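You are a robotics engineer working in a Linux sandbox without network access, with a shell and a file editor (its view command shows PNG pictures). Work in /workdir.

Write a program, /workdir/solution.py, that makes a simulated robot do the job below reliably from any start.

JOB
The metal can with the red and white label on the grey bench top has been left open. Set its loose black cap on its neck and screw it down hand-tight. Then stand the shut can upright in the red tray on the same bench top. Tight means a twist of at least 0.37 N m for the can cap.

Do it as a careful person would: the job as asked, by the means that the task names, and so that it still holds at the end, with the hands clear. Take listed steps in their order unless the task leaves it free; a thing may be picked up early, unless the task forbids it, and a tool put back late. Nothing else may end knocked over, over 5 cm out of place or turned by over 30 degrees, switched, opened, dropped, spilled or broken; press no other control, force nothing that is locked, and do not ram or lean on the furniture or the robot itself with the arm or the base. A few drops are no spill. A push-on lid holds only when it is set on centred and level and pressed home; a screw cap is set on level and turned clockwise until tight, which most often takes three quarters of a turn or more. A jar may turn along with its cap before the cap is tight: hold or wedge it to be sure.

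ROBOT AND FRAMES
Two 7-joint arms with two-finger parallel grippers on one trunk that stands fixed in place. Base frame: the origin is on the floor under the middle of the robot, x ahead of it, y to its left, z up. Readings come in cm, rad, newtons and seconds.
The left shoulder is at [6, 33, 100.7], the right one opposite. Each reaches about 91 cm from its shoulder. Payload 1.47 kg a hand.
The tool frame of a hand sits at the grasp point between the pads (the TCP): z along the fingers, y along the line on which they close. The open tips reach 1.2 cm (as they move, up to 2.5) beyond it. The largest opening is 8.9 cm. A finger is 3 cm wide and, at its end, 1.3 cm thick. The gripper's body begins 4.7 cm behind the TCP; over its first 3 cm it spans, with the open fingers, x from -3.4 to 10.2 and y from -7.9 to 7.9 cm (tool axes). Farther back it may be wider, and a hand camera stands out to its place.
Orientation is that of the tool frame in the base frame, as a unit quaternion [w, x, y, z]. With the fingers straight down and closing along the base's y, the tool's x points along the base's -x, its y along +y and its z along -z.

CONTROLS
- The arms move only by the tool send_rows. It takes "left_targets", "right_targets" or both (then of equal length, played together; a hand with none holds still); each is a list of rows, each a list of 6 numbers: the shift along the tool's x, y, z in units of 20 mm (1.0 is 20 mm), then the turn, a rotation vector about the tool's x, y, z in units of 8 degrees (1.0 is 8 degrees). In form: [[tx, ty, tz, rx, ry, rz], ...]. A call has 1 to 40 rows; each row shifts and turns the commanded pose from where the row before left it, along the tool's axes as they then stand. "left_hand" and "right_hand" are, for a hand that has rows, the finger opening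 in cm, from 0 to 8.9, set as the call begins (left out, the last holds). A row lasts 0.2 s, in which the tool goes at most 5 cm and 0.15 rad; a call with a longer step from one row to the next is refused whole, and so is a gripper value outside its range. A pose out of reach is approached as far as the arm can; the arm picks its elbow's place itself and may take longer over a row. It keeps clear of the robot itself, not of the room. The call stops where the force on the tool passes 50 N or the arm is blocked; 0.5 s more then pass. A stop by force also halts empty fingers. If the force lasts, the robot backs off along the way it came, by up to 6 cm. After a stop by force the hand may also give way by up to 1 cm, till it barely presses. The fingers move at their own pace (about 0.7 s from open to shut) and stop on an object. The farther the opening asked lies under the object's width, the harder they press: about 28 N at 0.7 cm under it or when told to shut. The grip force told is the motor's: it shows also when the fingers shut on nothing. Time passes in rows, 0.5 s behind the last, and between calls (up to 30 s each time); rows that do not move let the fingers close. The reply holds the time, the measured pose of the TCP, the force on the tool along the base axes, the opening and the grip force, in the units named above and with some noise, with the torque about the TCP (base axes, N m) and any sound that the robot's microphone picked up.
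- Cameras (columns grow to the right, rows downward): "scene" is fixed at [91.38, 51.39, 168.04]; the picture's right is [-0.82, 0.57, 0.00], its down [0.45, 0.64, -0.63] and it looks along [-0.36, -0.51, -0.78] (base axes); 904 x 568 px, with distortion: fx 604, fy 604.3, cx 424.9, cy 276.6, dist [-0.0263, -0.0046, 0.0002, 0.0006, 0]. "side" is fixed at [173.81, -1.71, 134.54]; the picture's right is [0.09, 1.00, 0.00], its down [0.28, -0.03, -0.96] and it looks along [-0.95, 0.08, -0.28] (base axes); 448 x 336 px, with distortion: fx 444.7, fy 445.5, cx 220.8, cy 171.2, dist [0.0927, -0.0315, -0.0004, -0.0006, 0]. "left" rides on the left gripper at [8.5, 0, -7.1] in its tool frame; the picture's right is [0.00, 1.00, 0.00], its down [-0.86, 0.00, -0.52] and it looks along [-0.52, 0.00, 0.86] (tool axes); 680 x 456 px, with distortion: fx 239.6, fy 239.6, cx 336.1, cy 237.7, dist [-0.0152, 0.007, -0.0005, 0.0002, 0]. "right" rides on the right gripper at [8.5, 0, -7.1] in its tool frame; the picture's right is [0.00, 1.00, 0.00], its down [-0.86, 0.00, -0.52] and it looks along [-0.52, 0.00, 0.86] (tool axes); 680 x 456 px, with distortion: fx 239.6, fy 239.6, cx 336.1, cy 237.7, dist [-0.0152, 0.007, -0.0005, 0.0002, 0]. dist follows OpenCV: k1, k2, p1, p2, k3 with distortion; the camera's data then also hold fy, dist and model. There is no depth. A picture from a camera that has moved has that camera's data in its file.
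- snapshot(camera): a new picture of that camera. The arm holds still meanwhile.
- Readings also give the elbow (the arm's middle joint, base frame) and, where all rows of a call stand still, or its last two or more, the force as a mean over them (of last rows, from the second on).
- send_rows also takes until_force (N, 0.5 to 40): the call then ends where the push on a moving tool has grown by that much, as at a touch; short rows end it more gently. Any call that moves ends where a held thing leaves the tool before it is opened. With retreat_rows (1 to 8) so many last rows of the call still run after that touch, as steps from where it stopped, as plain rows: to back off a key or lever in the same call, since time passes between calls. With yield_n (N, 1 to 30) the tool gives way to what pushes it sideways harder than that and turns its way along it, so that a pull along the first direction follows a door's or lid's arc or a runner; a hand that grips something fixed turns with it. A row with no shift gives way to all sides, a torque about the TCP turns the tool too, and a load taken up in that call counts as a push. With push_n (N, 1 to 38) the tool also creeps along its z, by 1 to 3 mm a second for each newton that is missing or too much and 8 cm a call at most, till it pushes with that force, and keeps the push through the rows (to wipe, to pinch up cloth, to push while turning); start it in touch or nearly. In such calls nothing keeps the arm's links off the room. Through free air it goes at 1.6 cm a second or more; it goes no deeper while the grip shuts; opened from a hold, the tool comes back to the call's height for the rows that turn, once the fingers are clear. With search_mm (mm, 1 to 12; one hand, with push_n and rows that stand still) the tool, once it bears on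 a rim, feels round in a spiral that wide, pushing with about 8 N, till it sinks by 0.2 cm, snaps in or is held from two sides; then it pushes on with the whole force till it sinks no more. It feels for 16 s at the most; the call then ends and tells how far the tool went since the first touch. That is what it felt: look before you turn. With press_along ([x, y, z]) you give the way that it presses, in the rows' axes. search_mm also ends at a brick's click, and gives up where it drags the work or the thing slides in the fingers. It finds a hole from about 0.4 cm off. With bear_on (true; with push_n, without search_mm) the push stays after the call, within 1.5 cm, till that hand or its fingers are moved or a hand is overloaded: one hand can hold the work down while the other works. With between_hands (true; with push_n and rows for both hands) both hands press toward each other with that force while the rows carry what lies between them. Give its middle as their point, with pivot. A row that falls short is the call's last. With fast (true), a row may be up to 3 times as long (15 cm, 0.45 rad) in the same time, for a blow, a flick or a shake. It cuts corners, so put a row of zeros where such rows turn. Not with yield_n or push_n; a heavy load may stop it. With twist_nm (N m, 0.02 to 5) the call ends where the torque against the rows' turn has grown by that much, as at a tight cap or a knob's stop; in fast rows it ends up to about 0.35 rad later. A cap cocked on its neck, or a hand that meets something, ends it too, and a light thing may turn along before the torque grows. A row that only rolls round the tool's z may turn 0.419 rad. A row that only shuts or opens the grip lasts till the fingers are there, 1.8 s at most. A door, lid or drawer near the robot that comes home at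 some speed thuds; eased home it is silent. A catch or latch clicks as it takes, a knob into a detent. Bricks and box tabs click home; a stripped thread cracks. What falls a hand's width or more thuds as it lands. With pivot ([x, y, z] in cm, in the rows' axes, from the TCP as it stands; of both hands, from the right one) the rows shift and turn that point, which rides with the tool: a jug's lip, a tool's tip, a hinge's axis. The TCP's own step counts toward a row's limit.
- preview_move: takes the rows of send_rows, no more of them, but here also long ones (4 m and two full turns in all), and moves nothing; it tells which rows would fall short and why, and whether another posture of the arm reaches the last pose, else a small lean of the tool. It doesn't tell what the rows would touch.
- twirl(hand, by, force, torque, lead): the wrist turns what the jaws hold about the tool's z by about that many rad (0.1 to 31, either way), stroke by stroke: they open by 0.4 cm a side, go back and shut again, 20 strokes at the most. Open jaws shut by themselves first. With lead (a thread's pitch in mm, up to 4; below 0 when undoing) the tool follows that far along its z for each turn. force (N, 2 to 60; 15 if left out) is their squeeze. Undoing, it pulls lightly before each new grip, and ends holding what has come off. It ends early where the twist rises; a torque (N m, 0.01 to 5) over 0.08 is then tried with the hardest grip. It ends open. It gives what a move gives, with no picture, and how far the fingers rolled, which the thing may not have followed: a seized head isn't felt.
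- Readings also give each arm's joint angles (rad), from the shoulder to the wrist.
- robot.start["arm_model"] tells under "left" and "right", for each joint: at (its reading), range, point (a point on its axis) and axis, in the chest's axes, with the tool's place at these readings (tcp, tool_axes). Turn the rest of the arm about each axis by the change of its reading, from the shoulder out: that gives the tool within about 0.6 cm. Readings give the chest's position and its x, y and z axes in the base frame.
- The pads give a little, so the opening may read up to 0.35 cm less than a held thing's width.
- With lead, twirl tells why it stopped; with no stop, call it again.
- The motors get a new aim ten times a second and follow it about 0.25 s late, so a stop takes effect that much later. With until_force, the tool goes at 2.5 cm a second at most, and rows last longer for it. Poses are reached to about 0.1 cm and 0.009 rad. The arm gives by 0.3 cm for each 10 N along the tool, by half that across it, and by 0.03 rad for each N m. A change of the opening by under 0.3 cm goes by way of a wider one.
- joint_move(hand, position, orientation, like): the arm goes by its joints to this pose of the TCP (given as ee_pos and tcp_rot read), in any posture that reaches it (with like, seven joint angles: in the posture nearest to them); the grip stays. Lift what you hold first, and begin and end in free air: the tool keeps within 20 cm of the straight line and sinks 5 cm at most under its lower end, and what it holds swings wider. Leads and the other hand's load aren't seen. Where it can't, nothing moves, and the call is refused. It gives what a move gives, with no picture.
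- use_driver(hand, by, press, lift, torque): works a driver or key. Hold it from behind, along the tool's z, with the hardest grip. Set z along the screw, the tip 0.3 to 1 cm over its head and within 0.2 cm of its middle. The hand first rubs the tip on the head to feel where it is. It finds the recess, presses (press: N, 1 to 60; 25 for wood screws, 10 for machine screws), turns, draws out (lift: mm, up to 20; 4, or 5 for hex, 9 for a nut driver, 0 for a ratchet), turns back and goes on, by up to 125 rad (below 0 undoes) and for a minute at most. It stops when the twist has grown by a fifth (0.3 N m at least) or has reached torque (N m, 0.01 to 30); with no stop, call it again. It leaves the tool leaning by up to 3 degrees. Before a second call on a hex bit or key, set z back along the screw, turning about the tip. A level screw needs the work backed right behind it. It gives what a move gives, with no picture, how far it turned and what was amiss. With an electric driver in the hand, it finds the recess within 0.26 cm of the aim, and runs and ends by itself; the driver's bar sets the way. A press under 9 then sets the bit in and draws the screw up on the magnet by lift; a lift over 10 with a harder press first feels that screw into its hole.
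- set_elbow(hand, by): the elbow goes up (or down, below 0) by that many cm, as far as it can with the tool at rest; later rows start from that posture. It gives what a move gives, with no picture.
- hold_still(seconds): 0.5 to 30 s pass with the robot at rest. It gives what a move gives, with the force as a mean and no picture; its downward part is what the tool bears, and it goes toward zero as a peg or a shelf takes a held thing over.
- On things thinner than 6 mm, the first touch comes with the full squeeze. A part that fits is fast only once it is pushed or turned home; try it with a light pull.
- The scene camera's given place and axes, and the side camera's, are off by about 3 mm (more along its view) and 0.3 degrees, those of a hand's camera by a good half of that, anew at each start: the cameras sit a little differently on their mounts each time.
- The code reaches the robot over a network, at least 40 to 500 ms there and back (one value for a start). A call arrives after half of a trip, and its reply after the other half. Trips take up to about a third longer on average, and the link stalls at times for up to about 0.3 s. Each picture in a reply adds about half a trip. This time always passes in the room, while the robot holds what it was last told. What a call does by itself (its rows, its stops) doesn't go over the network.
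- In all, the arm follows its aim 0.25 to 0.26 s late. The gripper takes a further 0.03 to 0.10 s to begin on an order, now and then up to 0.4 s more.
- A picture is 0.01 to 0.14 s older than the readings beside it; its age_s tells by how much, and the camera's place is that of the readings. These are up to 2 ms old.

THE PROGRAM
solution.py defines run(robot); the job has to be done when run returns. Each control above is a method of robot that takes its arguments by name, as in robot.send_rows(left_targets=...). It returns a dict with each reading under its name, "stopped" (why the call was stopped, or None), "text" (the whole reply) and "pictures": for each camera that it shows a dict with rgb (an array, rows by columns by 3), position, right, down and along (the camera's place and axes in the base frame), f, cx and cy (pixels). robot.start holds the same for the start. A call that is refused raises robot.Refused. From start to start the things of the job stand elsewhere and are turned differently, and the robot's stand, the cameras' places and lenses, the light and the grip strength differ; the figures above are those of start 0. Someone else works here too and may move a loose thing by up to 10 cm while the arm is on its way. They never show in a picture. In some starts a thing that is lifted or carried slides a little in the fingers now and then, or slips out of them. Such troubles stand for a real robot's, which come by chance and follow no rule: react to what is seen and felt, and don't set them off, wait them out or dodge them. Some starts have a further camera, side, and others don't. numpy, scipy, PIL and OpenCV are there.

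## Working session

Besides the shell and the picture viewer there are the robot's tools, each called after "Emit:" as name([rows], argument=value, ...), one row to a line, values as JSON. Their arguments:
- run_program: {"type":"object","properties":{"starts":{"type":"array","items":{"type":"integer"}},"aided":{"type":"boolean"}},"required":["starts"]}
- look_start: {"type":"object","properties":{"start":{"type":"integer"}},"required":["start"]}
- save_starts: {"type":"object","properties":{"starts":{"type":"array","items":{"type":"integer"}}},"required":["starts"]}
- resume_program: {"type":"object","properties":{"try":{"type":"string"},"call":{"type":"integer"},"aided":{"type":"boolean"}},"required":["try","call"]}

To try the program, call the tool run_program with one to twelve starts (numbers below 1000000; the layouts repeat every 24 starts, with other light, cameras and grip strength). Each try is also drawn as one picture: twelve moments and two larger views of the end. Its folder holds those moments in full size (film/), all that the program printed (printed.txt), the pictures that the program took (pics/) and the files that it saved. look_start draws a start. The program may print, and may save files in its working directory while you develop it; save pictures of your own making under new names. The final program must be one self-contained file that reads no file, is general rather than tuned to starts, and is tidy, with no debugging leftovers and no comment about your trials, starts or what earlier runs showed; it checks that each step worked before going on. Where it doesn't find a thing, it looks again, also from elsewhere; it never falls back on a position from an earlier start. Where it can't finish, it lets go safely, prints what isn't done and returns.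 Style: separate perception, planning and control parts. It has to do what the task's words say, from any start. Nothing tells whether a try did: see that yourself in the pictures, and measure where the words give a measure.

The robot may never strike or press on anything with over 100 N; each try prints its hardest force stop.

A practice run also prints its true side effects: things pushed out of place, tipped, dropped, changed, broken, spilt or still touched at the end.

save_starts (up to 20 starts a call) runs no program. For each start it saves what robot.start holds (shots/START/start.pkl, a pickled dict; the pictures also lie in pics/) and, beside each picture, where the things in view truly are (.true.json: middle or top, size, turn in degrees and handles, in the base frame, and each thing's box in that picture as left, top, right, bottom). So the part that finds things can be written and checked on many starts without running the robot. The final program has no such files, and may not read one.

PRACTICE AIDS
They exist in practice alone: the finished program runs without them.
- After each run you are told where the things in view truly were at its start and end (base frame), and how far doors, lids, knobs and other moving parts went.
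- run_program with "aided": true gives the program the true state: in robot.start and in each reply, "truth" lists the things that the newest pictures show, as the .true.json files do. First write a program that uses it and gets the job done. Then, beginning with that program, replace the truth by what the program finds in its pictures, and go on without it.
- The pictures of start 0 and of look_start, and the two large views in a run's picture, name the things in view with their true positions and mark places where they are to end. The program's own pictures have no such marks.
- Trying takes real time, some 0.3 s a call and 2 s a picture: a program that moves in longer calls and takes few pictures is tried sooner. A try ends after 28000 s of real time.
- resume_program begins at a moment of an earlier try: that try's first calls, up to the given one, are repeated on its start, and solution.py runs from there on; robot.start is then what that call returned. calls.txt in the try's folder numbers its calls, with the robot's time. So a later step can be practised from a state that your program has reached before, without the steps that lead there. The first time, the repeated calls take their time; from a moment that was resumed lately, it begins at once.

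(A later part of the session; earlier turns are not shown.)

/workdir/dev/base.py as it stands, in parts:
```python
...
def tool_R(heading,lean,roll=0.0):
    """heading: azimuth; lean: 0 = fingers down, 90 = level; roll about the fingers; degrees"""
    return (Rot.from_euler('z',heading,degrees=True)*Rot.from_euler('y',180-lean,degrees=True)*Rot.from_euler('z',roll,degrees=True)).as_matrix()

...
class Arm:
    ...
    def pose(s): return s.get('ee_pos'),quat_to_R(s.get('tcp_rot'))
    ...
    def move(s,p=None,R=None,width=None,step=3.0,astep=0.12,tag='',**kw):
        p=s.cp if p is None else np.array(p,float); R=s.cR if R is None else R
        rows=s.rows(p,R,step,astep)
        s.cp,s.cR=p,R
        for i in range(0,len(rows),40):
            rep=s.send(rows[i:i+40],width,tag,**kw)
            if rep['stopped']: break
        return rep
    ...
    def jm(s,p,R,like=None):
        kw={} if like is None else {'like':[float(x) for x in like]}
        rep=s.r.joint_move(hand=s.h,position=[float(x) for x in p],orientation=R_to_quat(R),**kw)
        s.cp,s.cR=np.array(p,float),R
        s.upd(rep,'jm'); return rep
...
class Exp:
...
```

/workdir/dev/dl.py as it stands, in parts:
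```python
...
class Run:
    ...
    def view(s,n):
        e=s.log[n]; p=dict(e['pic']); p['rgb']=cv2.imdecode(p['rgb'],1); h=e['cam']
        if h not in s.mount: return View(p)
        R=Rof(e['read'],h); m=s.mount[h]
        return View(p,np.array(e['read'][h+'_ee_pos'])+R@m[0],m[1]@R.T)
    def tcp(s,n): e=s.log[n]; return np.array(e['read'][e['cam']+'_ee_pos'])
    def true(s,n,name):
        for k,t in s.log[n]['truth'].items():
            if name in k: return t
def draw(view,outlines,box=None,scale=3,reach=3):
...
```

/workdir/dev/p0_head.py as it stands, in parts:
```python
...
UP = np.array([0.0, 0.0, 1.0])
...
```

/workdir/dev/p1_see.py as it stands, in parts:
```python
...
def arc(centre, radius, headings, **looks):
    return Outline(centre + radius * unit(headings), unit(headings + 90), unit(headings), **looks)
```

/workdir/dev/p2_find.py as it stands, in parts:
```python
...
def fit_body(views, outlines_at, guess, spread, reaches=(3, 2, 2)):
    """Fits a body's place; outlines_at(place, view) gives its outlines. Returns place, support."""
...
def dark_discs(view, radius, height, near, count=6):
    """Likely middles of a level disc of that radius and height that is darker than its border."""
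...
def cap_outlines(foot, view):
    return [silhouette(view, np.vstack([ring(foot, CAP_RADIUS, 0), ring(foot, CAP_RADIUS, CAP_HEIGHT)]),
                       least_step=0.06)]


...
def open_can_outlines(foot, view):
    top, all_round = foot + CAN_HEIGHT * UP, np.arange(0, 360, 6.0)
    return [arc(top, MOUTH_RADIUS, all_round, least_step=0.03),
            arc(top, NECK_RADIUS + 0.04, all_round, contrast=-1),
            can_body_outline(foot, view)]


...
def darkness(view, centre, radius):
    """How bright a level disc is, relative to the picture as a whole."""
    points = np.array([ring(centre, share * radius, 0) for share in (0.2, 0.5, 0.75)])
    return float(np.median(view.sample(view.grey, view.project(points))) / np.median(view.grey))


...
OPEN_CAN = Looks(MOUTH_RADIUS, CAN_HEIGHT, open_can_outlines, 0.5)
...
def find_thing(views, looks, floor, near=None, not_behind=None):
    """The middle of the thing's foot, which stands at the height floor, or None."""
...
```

View /workdir/runs/011_start0/film.png

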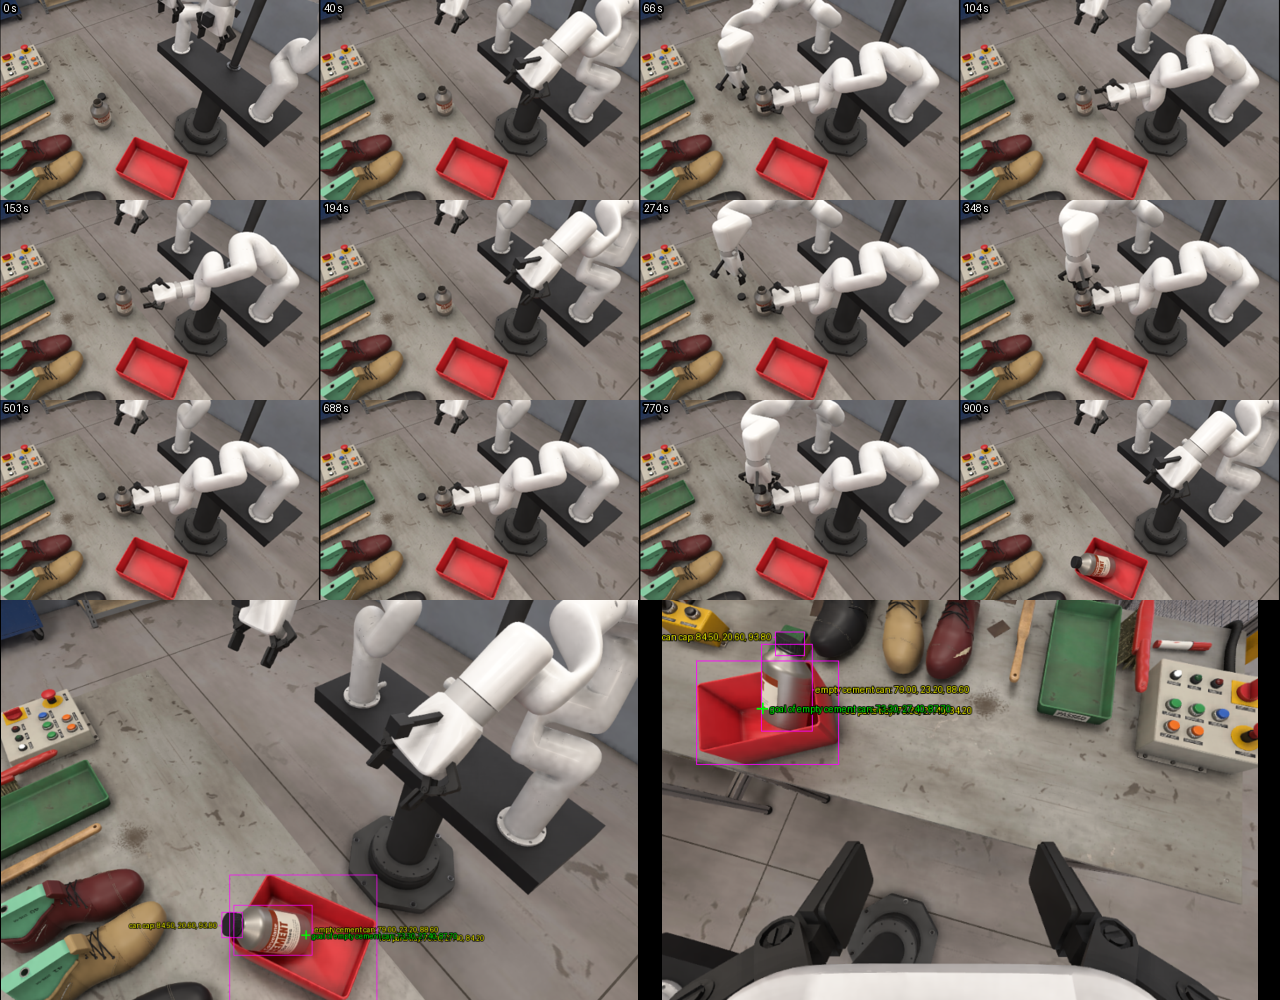

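```bash
cd /workdir; grep -n "Setback\|tightened\|^== [^csh]\|^== s[^u]" runs/011_start0/printed.txt; awk '/== seat_cap/{c++} c==1' runs/011_start0/printed.txt | grep -v "read_scene\|find_tray" | head -45 | cut -c1-230; echo ......; awk '/== screw_cap/{p=1} p' runs/011_start0/printed.txt | grep -v "read_scene" | head -110 | cut -c1-330
```

```text
18:== move_can
65:== take_cap
73:Setback: the cap is no longer where it was
111:== take_cap
119:Setback: the cap is no longer where it was
156:== take_cap
165:Setback: the cap is no longer where it was
201:== take_cap
209:Setback: the cap is no longer where it was
243:== take_cap
251:Setback: the cap is no longer where it was
287:== take_cap
315:== seat_cap
391:Setback: the cap is askew in the fingers
453:== take_cap
461:Setback: the cap is no longer where it was
496:== take_cap
503:Setback: the cap is no longer where it was
536:== take_cap
562:== seat_cap
594:Setback: the cap is askew in the fingers
645:== take_cap
672:== seat_cap
693:== screw_cap
715:The cap is tightened to 0.67 N m.
744:== stand_in_tray
774:Setback: the tray is no longer where it was
807:Setback: could not find the can, its cap or the tray
838:Setback: could not find the can, its cap or the tray
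== seat_cap
  #201 [343] r send_ 6  p=[ 66.36  -5.87 100.81] F=[ 0.  1. -1.] Tz=0.03 w=4.06 q=-0.7  
        TRUE can cap [66.3, -6.0, 99.1] 0 -26.0
  #202 snap right
      find_held_cap -> [66.59 -5.24 98.77] (0.0s)
  #203 [345] r send_ 1  p=[66.04 -6.57 99.86] F=[ 1.  0. -0.] Tz=-0.01 w=4.06 q=-0.7  
        TRUE can cap [66.0, -6.7, 98.2] 0 -26.0
  #204 [346] r send_ 1  p=[ 65.98  -6.48 100.04] F=[ 1. -0.  1.] Tz=0.01 w=4.06 q=-0.6  
        TRUE can cap [65.9, -6.6, 98.3] 0 -27.0
  #205 [347] r send_ 1  p=[66.14 -6.52 99.82] F=[-0. -0. -0.] Tz=0.01 w=4.06 q=-0.7  
        TRUE can cap [66.1, -6.6, 98.1] 0 -26.0
  #206 [348] r send_ 1  p=[66.03 -6.43 99.81] F=[ 1. -0. -1.] Tz=0.01 w=4.06 q=-0.6  
        TRUE can cap [66.0, -6.6, 98.1] 0 -26.0
  #207 [349] r send_ 1  p=[ 66.17  -6.53 100.07] F=[ 0.  1. -0.] Tz=0.03 w=4.06 q=-0.7  
        TRUE can cap [66.1, -6.6, 98.4] 1 -26.0
  #208 [350] r send_ 9 {'until_force': 3} p=[66.14 -6.54 99.3 ] F=[-0. -1.  0.] Tz=0.02 w=4.06 q=-0.7 stopped in row 5 (right hand): the force on the tool changed by as much as was asked; the  
        TRUE can cap [66.1, -6.6, 97.6] 0 -26.0
  #209 [352] r send_ 5 {'push_n': 5} p=[66.17 -6.52 99.29] F=[-2. -1.  6.] Tz=0.05 w=4.06 q=-0.7  
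        TRUE can cap [66.2, -6.6, 97.6] 1 -26.0
  #210 [369] r send_ 5 {'push_n': 8, 'search_mm': 5} p=[66.06 -5.61 98.64] F=[ 2. -3. -1.] Tz=0.01 w=4.06 q=-0.6  
        TRUE ment can [66.2, -5.9, 88.4] 0 -179.0
        TRUE can cap [66.0, -5.7, 96.9] 1 -28.0
  #211 [371] r send_ 4  p=[ 65.85  -6.12 100.5 ] F=[ 1.  0. -0.] Tz=-0.01 w=4.06 q=-0.7  
        TRUE ment can [66.3, -6.0, 88.4] 0 -179.0
        TRUE can cap [65.8, -6.2, 98.8] 1 -26.0
  #212 [372] r send_ 1  p=[ 66.09  -6.48 100.38] F=[0. 0. 0.] Tz=0.0 w=4.06 q=-0.7  
        TRUE ment can [66.3, -5.9, 88.4] 0 -179.0
        TRUE can cap [66.0, -6.6, 98.7] 0 -26.0
  #213 snap right
      find_held_cap -> [66.48 -5.27 98.79] (0.0s)
  #214 [373] r send_ 1  p=[65.98 -7.08 99.58] F=[ 0.  0. -2.] Tz=-0.02 w=4.06 q=-0.7  
        TRUE can cap [66.0, -7.2, 97.9] 1 -26.0
  #215 [374] r send_ 1  p=[65.99 -7.12 99.41] F=[-1.  0. -0.] Tz=-0.01 w=4.06 q=-0.7  
        TRUE can cap [66.0, -7.2, 97.7] 0 -26.0
  #216 [375] r send_ 1  p=[65.9  -7.06 99.52] F=[-0.  0. -0.] Tz=0.01 w=4.06 q=-0.7  
        TRUE can cap [65.8, -7.2, 97.8] 0 -26.0
  #217 [376] r send_ 1  p=[65.95 -7.05 99.51] F=[-0. -1.  0.] Tz=-0.01 w=4.06 q=-0.7  
        TRUE can cap [65.9, -7.2, 97.8] 1 -26.0
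  #218 [377] r send_ 1  p=[65.88 -7.15 99.32] F=[0. 0. 1.] Tz=-0.01 w=4.06 q=-0.7  
        TRUE can cap [65.8, -7.2, 97.6] 0 -26.0
  #219 [378] r send_ 9 {'until_force': 3} p=[65.89 -7.11 99.31] F=[-0.  1.  0.] Tz=-0.01 w=4.06 q=-0.7 stopped in row 3 (right hand): the force on the tool changed by as much as was asked; the  
        TRUE can cap [65.9, -7.2, 97.6] 0 -26.0
  #220 [380] r send_ 5 {'push_n': 5} p=[65.92 -7.1  99.29] F=[-2.  0.  5.] Tz=0.02 w=4.06 q=-0.7  
        TRUE can cap [65.9, -7.2, 97.6] 1 -26.0
  #221 [397] r send_ 5 {'push_n': 8, 'search_mm': 5} p=[66.45 -7.35 99.28] F=[1. 1. 7.] Tz=0.01 w=4.06 q=-0.7  
......
== screw_cap
  #413 [740] r send_ 1 {'right_hand': 6.2} p=[66.28 -5.88 98.3 ] F=[ 0. -0.  0.] Tz=0.04 w=6.2 q=-0.7  
  #414 [741] r send_ 1 {'right_hand': 6.2} p=[66.4  -5.88 98.16] F=[-0.  0.  0.] Tz=0.01 w=6.2 q=-0.7  
  #415 [742] r send_ 1 {'right_hand': 6.2} p=[66.27 -5.9  98.29] F=[-0.  1. -0.] Tz=-0.02 w=6.2 q=-0.6  
  #416 [743] r send_ 1 {'right_hand': 6.2} p=[66.35 -5.83 98.27] F=[ 0.  0. -0.] Tz=0.01 w=6.2 q=-0.7  
  #417 [744] r send_ 1 {'right_hand': 6.2} p=[66.27 -5.88 98.2 ] F=[ 0.  0. -0.] Tz=-0.01 w=6.2 q=-0.7  
  #418 [770] r twirl 0 {'by': 6.283185307179586, 'force': 20, 'torque': 0.3, 'lead': 4} p=[66.28 -6.07 97.98] F=[0. 0. 0.] Tz=-0.03 w=6.14 q=-0.4 the twist at the wrist rose to the torque asked for ['fingers rolled: 4.328', 'strokes: 4', 'stopped: the twist at the wrist rose to the torque asked for']
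        TRUE ment can [66.3, -6.0, 88.4] 0 -179.0
        TRUE can cap [66.3, -6.1, 96.4] 0 73.0
  #419 [772] r send_ 3 {'right_hand': 6.2} p=[66.31 -5.89 97.89] F=[ 0. -0. -0.] Tz=0.0 w=6.14 q=-0.7  
        TRUE ment can [66.3, -6.1, 88.4] 0 -179.0
  #420 [773] r send_ 1 {'right_hand': 6.2} p=[66.3  -5.85 98.03] F=[ 0. -0.  0.] Tz=-0.01 w=6.14 q=-0.7  
        TRUE ment can [66.3, -6.0, 88.4] 0 -179.0
        TRUE can cap [66.3, -6.0, 96.4] 0 73.0
  #421 [774] r send_ 1 {'right_hand': 6.2} p=[66.34 -5.88 98.02] F=[-0.  0.  0.] Tz=-0.02 w=6.14 q=-0.7  
  #422 [776] r send_ 4 {'right_hand': 0.0} p=[66.35 -5.89 98.02] F=[1. 0. 2.] Tz=0.01 w=4.11 q=-0.7  
  #423 [777] r send_ 4  p=[66.33 -5.91 98.01] F=[-1. -0.  0.] Tz=0.67 w=4.11 q=-0.7  
        TRUE ment can [66.3, -6.1, 88.4] 0 179.0
        TRUE can cap [66.3, -6.1, 96.4] 0 72.0
  #424 [779] r send_ 3 {'right_hand': 6.2} p=[66.33 -5.9  98.02] F=[-1.  1.  0.] Tz=0.01 w=6.22 q=-0.7  
        TRUE ment can [66.3, -6.1, 88.4] 0 -179.0
        TRUE can cap [66.3, -6.1, 96.4] 0 73.0
The cap is tightened to 0.67 N m.
== clear_hands
  #425 [781] r send_ 3 {'right_hand': 8.9} p=[66.41 -5.89 97.91] F=[ 2. -2. -2.] Tz=-0.03 w=8.82 q=-0.7  
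        TRUE ment can [66.2, -6.0, 88.4] 0 -179.0
        TRUE can cap [66.2, -6.0, 96.4] 0 73.0
  #426 [782] r send_ 6  p=[ 66.29  -6.02 104.33] F=[0. 1. 0.] Tz=-0.03 w=8.89 q=-0.7  
        TRUE ment can [66.3, -6.0, 88.4] 0 -179.0
        TRUE can cap [66.3, -6.0, 96.4] 0 73.0
  #427 [784] r send_ 1  p=[ 66.28  -5.99 104.26] F=[-0. -0.  0.] Tz=0.0 w=8.89 q=-0.8  
        TRUE can cap [66.3, -6.1, 96.4] 0 73.0
  #428 [787] r send_ 11 {'right_hand': 8.9} p=[ 53.99 -19.98 116.13] F=[ 0.  0. -0.] Tz=0.01 w=8.89 q=-0.3  
  #429 [788] r joint 0  p=[ 54.05 -20.03 115.98] F=[-0. -0. -0.] Tz=0.03 w=8.89 q=[-0.5 -0.5  0.6  2.2  0.6  0.7 -0.4]  
        TRUE ment can [66.3, -6.1, 88.4] 0 -179.0
  #430 [789] l send_ 3 {'left_hand': 8.9} p=[66.2  -5.99 87.05] F=[ 1.  0. -0.] Tz=0.03 w=8.87 q=-0.2  
        TRUE ment can [66.3, -6.0, 88.4] 0 -179.0
        TRUE can cap [66.3, -6.0, 96.4] 0 73.0
  #431 [791] l send_ 6  p=[58.88 -2.72 88.01] F=[-0. -0.  1.] Tz=-0.01 w=8.87 q=-0.2  
  #432 [793] l send_ 6  p=[ 59.12  -2.64 103.18] F=[1. 1. 1.] Tz=-0.02 w=8.87 q=-0.2  
  #433 [797] l send_ 11 {'left_hand': 8.9} p=[ 54.08  24.04 115.99] F=[ 0.  1. -1.] Tz=-0.05 w=8.87 q=-3.1  
  #434 [802] l joint 0  p=[ 53.98  24.02 115.96] F=[-1. -1.  0.] Tz=0.04 w=8.87 q=[-0.4 -0.5  0.5  2.2  0.5  0.7 -0.3]  
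== survey
  #435 [803] r send_ 1  p=[ 54.03 -20.   116.  ] F=[ 0. -0.  0.] Tz=0.02 w=8.89 q=-0.4  
  #436 [804] l send_ 1  p=[ 54.06  23.98 116.03] F=[-1. -1. -1.] Tz=0.01 w=8.87 q=-0.3  
  #437 snap right
  #438 snap left
      find_tray -> Tray(centre=array([73.19, 27.5 , 80.01]), heading=np.float64(119.46965501565265)) (0.3s)
      find_thing -> None (0.8s)
      find_thing -> [66.21 -6.16 80.11] (0.7s)
== stand_in_tray
  #439 [810] l send_ 11 {'left_hand': 8.9} p=[ 63.81  -4.7  105.29] F=[-1. -0.  0.] Tz=-0.01 w=8.87 q=0.3  
  #440 snap left
      find_thing -> [66.35 -6.01 80.11] (0.2s)
  #441 [812] l send_ 1  p=[ 64.17  -4.56 102.6 ] F=[ 1.  0. -1.] Tz=0.01 w=8.87 q=0.3  
  #442 [814] l send_ 6 {'until_force': 4} p=[65.96 -5.84 97.82] F=[-0.  1.  0.] Tz=-0.02 w=8.87 q=0.4  
  #443 [816] l send_ 1 {'until_force': 4} p=[65.98 -5.68 97.93] F=[-0.  1. -0.] Tz=0.03 w=8.87 q=0.3  
  #444 [817] l send_ 4 {'left_hand': 0.0} p=[65.99 -5.7  97.98] F=[ 0.  1. -0.] Tz=0.04 w=4.12 q=0.3  
        TRUE ment can [66.3, -6.0, 88.4] 0 -180.0
        TRUE can cap [66.4, -6.0, 96.4] 0 73.0
  #445 [819] l send_ 3  p=[66.04 -5.88 99.36] F=[ 1. -0. -0.] Tz=0.01 w=4.12 q=0.3  
        TRUE ment can [66.4, -6.2, 89.8] 0 -179.0
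        TRUE can cap [66.4, -6.1, 97.8] 0 73.0
  #446 [822] l send_ 9  p=[68.65  7.36 99.23] F=[-0.  0. -1.] Tz=0.02 w=4.12 q=0.1  
        TRUE ment can [68.9, 7.1, 89.6] 1 -179.0
        TRUE can cap [69.0, 7.1, 97.6] 1 73.0
  #447 snap right
  #448 snap left
      find_tray -> Tray(centre=array([73.11, 27.35, 80.03]), heading=np.float64(119.41939308108769)) (0.2s)
  #449 [825] l send_ 6  p=[ 68.63   7.25 107.64] F=[ 1.  1. -1.] Tz=0.03 w=4.12 q=0.1  
        TRUE ment can [69.0, 6.9, 98.1] 0 -179.0
        TRUE can cap [69.0, 7.0, 106.0] 0 73.0
  #450 [828] l send_ 14  p=[ 72.95  27.64 107.58] F=[-0. -1. -0.] Tz=0.02 w=4.12 q=-0.3  
        TRUE ment can [73.2, 27.3, 98.0] 1 -180.0
        TRUE can cap [73.3, 27.4, 106.0] 1 73.0
  #451 snap right
  #452 snap left
        TRUE ment can [73.2, 27.2, 98.0] 1 -180.0
        TRUE can cap [73.3, 27.3, 106.0] 1 73.0
      find_tray -> Tray(centre=array([71.67, 22.04, 80.13]), heading=np.float64(29.484547266303807)) (0.2s)
Setback: the tray is no longer where it was
== clear_hands
  #453 [832] l send_ 8 {'left_hand': 8.9} p=[ 53.96  23.95 115.98] F=[0. 0. 0.] Tz=0.01 w=8.85 q=-0.6  
        TRUE ment can [79.0, 23.2, 88.6] 49 -152.0
        TRUE rts tray [73.3, 27.4, 84.2] 0 119.0
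        TRUE can cap [84.5, 20.6, 93.8] 49 81.0
  #454 [833] l joint 0  p=[ 54.05  23.97 116.04] F=[ 0. -0.  0.] Tz=-0.02 w=8.85 q=[-0.5 -0.5  0.5  2.2  0.5  0.7 -0.4]  
== survey
  #455 [834] r send_ 1  p=[ 53.98 -19.99 116.03] F=[-0.  0.  0.] Tz=-0.01 w=8.89 q=-0.4  
  #456 [835] l send_ 1  p=[ 54.04  23.99 115.95] F=[-1.  0.  1.] Tz=0.02 w=8.85 q=-0.4  
  #457 snap right
  #458 snap left
      find_tray -> Tray(centre=array([73.47, 27.5 , 79.99]), heading=np.float64(119.43993108584944)) (0.4s)
      find_thing -> None (1.3s)
      find_thing -> None (0.6s)
  #459 [840] r send_ 6  p=[ 65.75 -32.14 115.91] F=[ 1.  0. -0.] Tz=0.0 w=8.89 q=-0.3  
  #460 [842] l send_ 6  p=[ 66.09  12.06 115.99] F=[-0.  1. -1.] Tz=0.01 w=8.85 q=0.4  
  #461 snap right
  #462 snap left
      find_tray -> Tray(centre=array([73.44, 27.44, 80.02]), heading=np.float64(119.44611053740522)) (0.2s)
      find_thing -> None (1.2s)
      find_thing -> None (1.3s)
  #463 [849] r send_ 9  p=[ 72.12  -7.61 116.05] F=[-0.  0.  0.] Tz=0.0 w=8.89 q=0.4  
  #464 [850] r send_ 1  p=[ 71.99  -8.05 115.98] F=[ 1. -0.  0.] Tz=0.0 w=8.89 q=0.4  
  #465 [852] l send_ 8  p=[ 66.03  35.84 115.87] F=[ 0. -0.  0.] Tz=0.03 w=8.85 q=-0.1  
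  #466 snap right
  #467 snap left
      find_tray -> Tray(centre=array([73.43, 27.42, 80.01]), heading=np.float64(119.3370631967913)) (0.4s)
      find_thing -> None (1.7s)
      find_thing -> None (2.7s)
```

```bash
cd /workdir/dev; cat > t1.py <<'EOF'
from dl import *
r=Run('011_start0'); ims=[]; print(r.mount)
for n in (41,71):
    v=r.view(n); f=np.array([72,-20,80.11])
    d=dark_discs(v,2.1,81.11,f)[0]; print(d)
    for g in (f,d-UP):
        foot,s=fit_body([v],cap_outlines,g,[1,1,.01]); print(foot,s,darkness(v,foot+UP,2.1))
ims.append(draw(v,cap_outlines(f,v),(f,100)))
for n in (202,):
    v=r.view(n); f=np.array(r.true(n,'cap')['centre'])-0.8*UP; print(r.true(n,'cap'),r.tcp(n))
    ims.append(draw(v,[arc(f,2.1,np.arange(0,360,6.)),arc(f+1.6*UP,2.1,np.arange(0,360,6.))],(f,100)))
n=max(k for k in r.log if k<202); v=r.view(n); f=np.array(r.true(n,'cement')['centre'][:2]+[80.]);print(n,f,find_thing([v],OPEN_CAN,80,f),find_thing([v],OPEN_CAN,80.11,f))
ims.append(cv2.resize(draw(v,open_can_outlines(f,v))[:,336:336+1368],(600,600),interpolation=cv2.INTER_AREA))
ims.append(np.vstack([cv2.resize(r.view(n).rgb[...,::-1],(600,300),interpolation=cv2.INTER_AREA) for n in (451,452)]))
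cv2.imwrite('../pics/z.png',np.vstack([np.hstack(ims[:2]),np.hstack(ims[2:])]))
EOF
python3 t1.py; grep -B32 -m1 "== seat_cap" ../runs/011_start0/printed.txt | cut -c1-200
```

```text
{'left': (array([ 8.46, -0.05, -7.09]), array([[-0.  ,  1.  ,  0.  ],
       [-0.86, -0.  , -0.52],
       [-0.52, -0.  ,  0.86]])), 'right': (array([ 8.37,  0.35, -7.11]), array([[-0.  ,  1.  ,  0.  ],
       [-0.86, -0.  , -0.52],
       [-0.52, -0.  ,  0.86]]))}
[ 72.48 -20.    81.11]
[ 71.99 -20.07  80.11] [[0.7]] 0.3427063524723053
[ 72.22 -20.    80.11] [[0.65]] 0.3163851499557495
[ 72.48 -19.88  81.11]
[ 71.95 -20.01  80.11] [[0.65]] 0.3433871865272522
[ 72.19 -19.94  80.11] [[0.63]] 0.31694066524505615
{'name': 'can cap', 'centre': [66.3, -6.0, 99.1], 'size': [4.2, 4.2, 1.6], 'yaw': -26.0, 'tilt': 0, 'foot_top_z': [98.3, 99.9]} [ 66.36  -5.87 100.81]
200 [66.3 -5.9 80. ] [66.33 -5.84 80.  ] [66.32 -5.87 80.11]
  #178 [308] l send_ 1  p=[59.94 -2.96 87.95] F=[ 1.  1. -0.] Tz=0.0 w=8.88 q=-0.2  
  #179 [311] l send_ 7 {'until_force': 4} p=[66.21 -5.9  86.92] F=[-0.  1.  1.] Tz=0.05 w=8.88 q=-0.2  
  #180 [312] l send_ 1 {'until_force': 4} p=[66.18 -5.9  87.11] F=[-0. -1. -0.] Tz=-0.03 w=8.88 q=-0.2  
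  #181 [314] l send_ 4 {'left_hand': 0.0} p=[66.17 -5.89 87.14] F=[ 1. -0.  0.] Tz=0.02 w=7.9 q=-0.2  
== take_cap
  #182 [317] r send_ 8 {'right_hand': 6.2} p=[ 70.33 -20.2  102.36] F=[-0.  1.  1.] Tz=0.02 w=6.12 q=0.2  
  #183 snap right
        TRUE ment can [66.3, -5.9, 88.4] 0 -178.0
      find_thing -> [ 72.04 -19.94  80.11] (0.1s)
  #184 [320] r send_ 8  p=[ 72.06 -19.79  87.59] F=[1. 0. 0.] Tz=0.01 w=6.12 q=0.3  
  #185 snap right
      find_thing -> [ 72.19 -19.95  80.11] (0.1s)
  #186 [321] r send_ 1  p=[ 72.16 -20.    85.17] F=[-0.  0.  1.] Tz=0.0 w=6.12 q=0.3  
  #187 [322] r send_ 1  p=[ 72.16 -20.03  84.81] F=[-0.  0.  1.] Tz=0.02 w=6.12 q=0.3  
  #188 [323] r send_ 1  p=[ 72.22 -19.93  85.07] F=[-0.  1.  0.] Tz=0.02 w=6.12 q=0.3  
  #189 [325] r send_ 5 {'until_force': 3} p=[ 72.26 -19.92  82.93] F=[0. 0. 0.] Tz=0.01 w=6.12 q=0.3  
  #190 [326] r send_ 1 {'until_force': 3} p=[ 72.22 -20.01  82.96] F=[-0. -0. -0.] Tz=-0.04 w=6.12 q=0.3  
  #191 [327] r send_ 1 {'until_force': 3} p=[ 72.14 -19.92  82.75] F=[ 1.  2. -1.] Tz=-0.02 w=6.12 q=0.3  
  #192 [328] r send_ 1 {'until_force': 3} p=[ 72.24 -19.94  82.79] F=[ 0. -0.  0.] Tz=0.03 w=6.12 q=0.3  
  #193 [330] r send_ 6 {'until_force': 3} p=[ 72.13 -19.98  82.07] F=[0. 0. 0.] Tz=-0.03 w=6.12 q=0.3 stopped in row 5 (right hand): the force on the tool changed by as much as was asked; the  
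  #194 [331] r send_ 1  p=[ 72.1  -19.96  82.49] F=[ 0. -0.  1.] Tz=0.01 w=6.12 q=0.3  
  #195 [332] r send_ 4 {'right_hand': 0.0} p=[ 72.12 -19.98  82.52] F=[-0. -1. -1.] Tz=0.0 w=4.06 q=0.3  
  #196 [334] r send_ 4  p=[ 72.22 -19.89  85.44] F=[ 0.  0. -0.] Tz=-0.03 w=4.06 q=0.3  
        TRUE can cap [72.1, -19.9, 83.7] 0 -90.0
  #197 [337] r send_ 9  p=[ 70.38 -20.31 102.67] F=[ 1. -1.  0.] Tz=-0.01 w=4.06 q=0.2  
        TRUE can cap [70.3, -20.3, 101.0] 0 -90.0
  #198 [339] r send_ 10  p=[ 63.97 -13.84 102.31] F=[-0.  0.  0.] Tz=0.0 w=4.06 q=-0.7  
        TRUE can cap [63.9, -14.0, 100.6] 0 -26.0
  #199 [340] r send_ 1  p=[ 63.98 -13.96 102.29] F=[ 0.  0. -0.] Tz=0.03 w=4.06 q=-0.7  
        TRUE can cap [64.0, -14.1, 100.6] 0 -26.0
  #200 snap right
      find_thing -> [66.32 -5.86 80.08] (0.2s)
== seat_cap
```

View /workdir/pics/z.png

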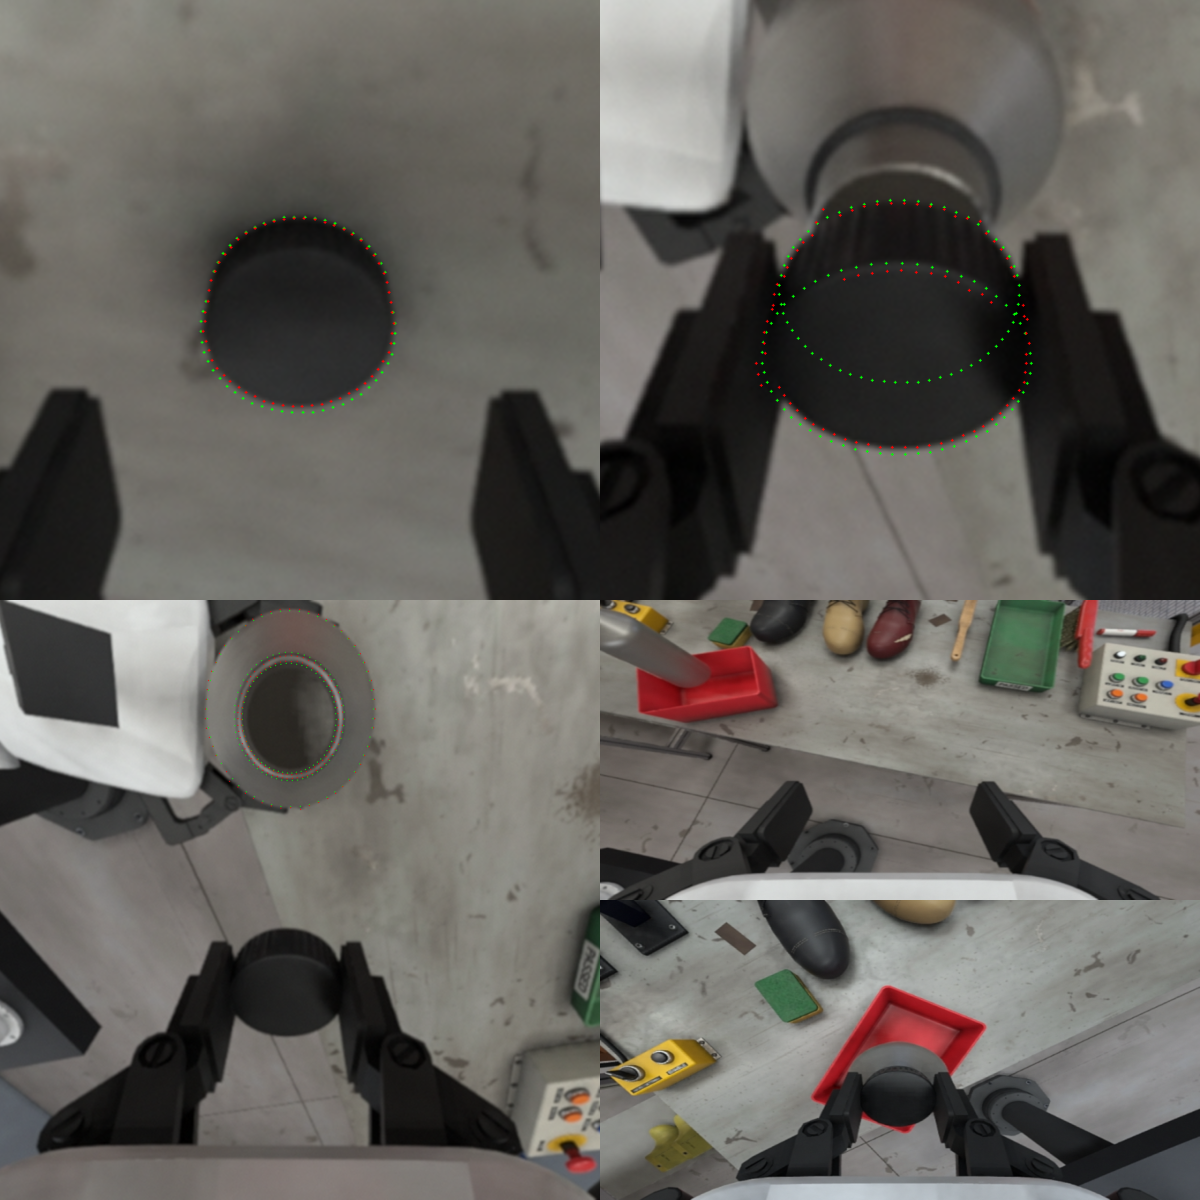

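```bash
cd /workdir/dev; cat > exp7.py <<'EOF'
def run(robot):
    E=Exp(robot);Rr=E.R
    import io,contextlib
    rng=np.random.default_rng(0)
    with contextlib.redirect_stdout(io.StringIO()):
        Rr.jm([54,-20,116],tool_R(15,42,180),like=[.3,0,0,1.4,0,1,0])
        Rr.move([60,-15,108],tool_R(75,0,180))
    def rep(tag):
        p,R=Rr.pose(); print(tag,p-Rr.cp,np.degrees(Rot.from_matrix(Rr.cR.T@R).as_rotvec()))
    for size,kw in ((0.0,{}),(0.05,{}),(0.3,{}),(2,{}),(1,dict(step=.3,until_force=3)),(10,{})):
        for i in range(6):
            d=rng.normal(size=3)*[1,1,.4]; d*=size/np.linalg.norm(d)
            with contextlib.redirect_stdout(io.StringIO()): Rr.move(np.array([60,-15,108])+d,**kw)
            rep(f'{size} {kw}')
EOF
cat base.py exp7.py > ../solution.py
```

```text
(no output)
```

Emit:
run_program(starts=[0], aided=true)

```text
start 0: the program ran to its end; ended at 54 s after 38 calls; force stops 0; side effects: none; picture: runs/012_start0/film.png
truly, at the start (base frame, cm): empty cement can middle [78.3, -5.5, 88.4], turned -178.0 degrees; red parts tray middle [73.1, 27.4, 84.2], turned 119.0 degrees
truly, at the end (base frame, cm): empty cement can middle [78.3, -5.5, 88.4], turned -178.0 degrees; red parts tray middle [73.1, 27.4, 84.2], turned 119.0 degrees; can cap middle [72.0, -20.0, 80.8], turned -90.0 degrees
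0.0 {} [-0.07  0.04  0.14] [0.09 0.07 0.21]
0.0 {} [-0.06  0.04  0.14] [0.09 0.07 0.21]
0.0 {} [-0.06  0.04  0.13] [0.09 0.07 0.21]
0.0 {} [-0.06  0.04  0.13] [0.09 0.07 0.21]
0.0 {} [-0.06  0.04  0.13] [0.09 0.07 0.21]
0.0 {} [-0.06  0.04  0.13] [0.09 0.07 0.21]
0.05 {} [-0.08 -0.01  0.13] [0.09 0.07 0.21]
0.05 {} [0.05 0.07 0.12] [0.09 0.07 0.21]
0.05 {} [0.01 0.05 0.07] [0.09 0.07 0.21]
0.05 {} [ 0.06 -0.02  0.06] [0.09 0.07 0.21]
0.05 {} [ 0.08 -0.02  0.04] [0.09 0.07 0.21]
0.05 {} [0.03 0.04 0.05] [0.09 0.07 0.21]
0.3 {} [ 0.06  0.03 -0.08] [0.09 0.07 0.21]
0.3 {} [ 0.03  0.1  -0.03] [0.09 0.07 0.21]
0.3 {} [0.08 0.01 0.05] [0.09 0.07 0.21]
0.3 {} [-0.02 -0.04 -0.02] [0.09 0.07 0.21]
0.3 {} [-0.01  0.05  0.02] [ 0.16 -0.02  0.21]
0.3 {} [ 0.01 -0.03 -0.01] [0.09 0.07 0.21]
2 {} [ 0.1   0.03 -0.  ] [0.09 0.07 0.21]
2 {} [ 0.06 -0.02 -0.  ] [ 0.16 -0.02  0.21]
2 {} [ 0.21  0.02 -0.05] [0.09 0.07 0.21]
2 {} [ 0.11  0.08 -0.06] [ 0.16 -0.02  0.11]
2 {} [0.01 0.06 0.08] [0.18 0.14 0.11]
2 {} [ 0.05  0.05 -0.07] [ 0.16 -0.02  0.11]
1 {'step': 0.3, 'until_force': 3} [-0.13  0.03 -0.1 ] [ 0.16 -0.02  0.21]
1 {'step': 0.3, 'until_force': 3} [-0.06  0.02 -0.05] [0.09 0.07 0.21]
1 {'step': 0.3, 'until_force': 3} [-0.1  -0.09  0.04] [ 0.16 -0.02  0.21]
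1 {'step': 0.3, 'until_force': 3} [-0.05  0.04  0.06] [ 0.16 -0.02  0.21]
1 {'step': 0.3, 'until_force': 3} [-0.08 -0.05  0.05] [ 0.16 -0.02  0.21]
1 {'step': 0.3, 'until_force': 3} [-0.07 -0.03  0.1 ] [ 0.16 -0.02  0.21]
10 {} [0.01 0.07 0.1 ] [ 0.07 -0.09  0.27]
10 {} [-0.11 -0.03  0.03] [0.02 0.16 0.21]
10 {} [0.   0.14 0.  ] [0.18 0.14 0.11]
10 {} [-0.04  0.06 -0.03] [ 0.16 -0.02  0.21]
10 {} [-0.33  0.08 -0.1 ] [ 0.09  0.07 -0.05]
10 {} [-0.14 -0.05 -0.06] [ 0.   -0.   -0.05]
```

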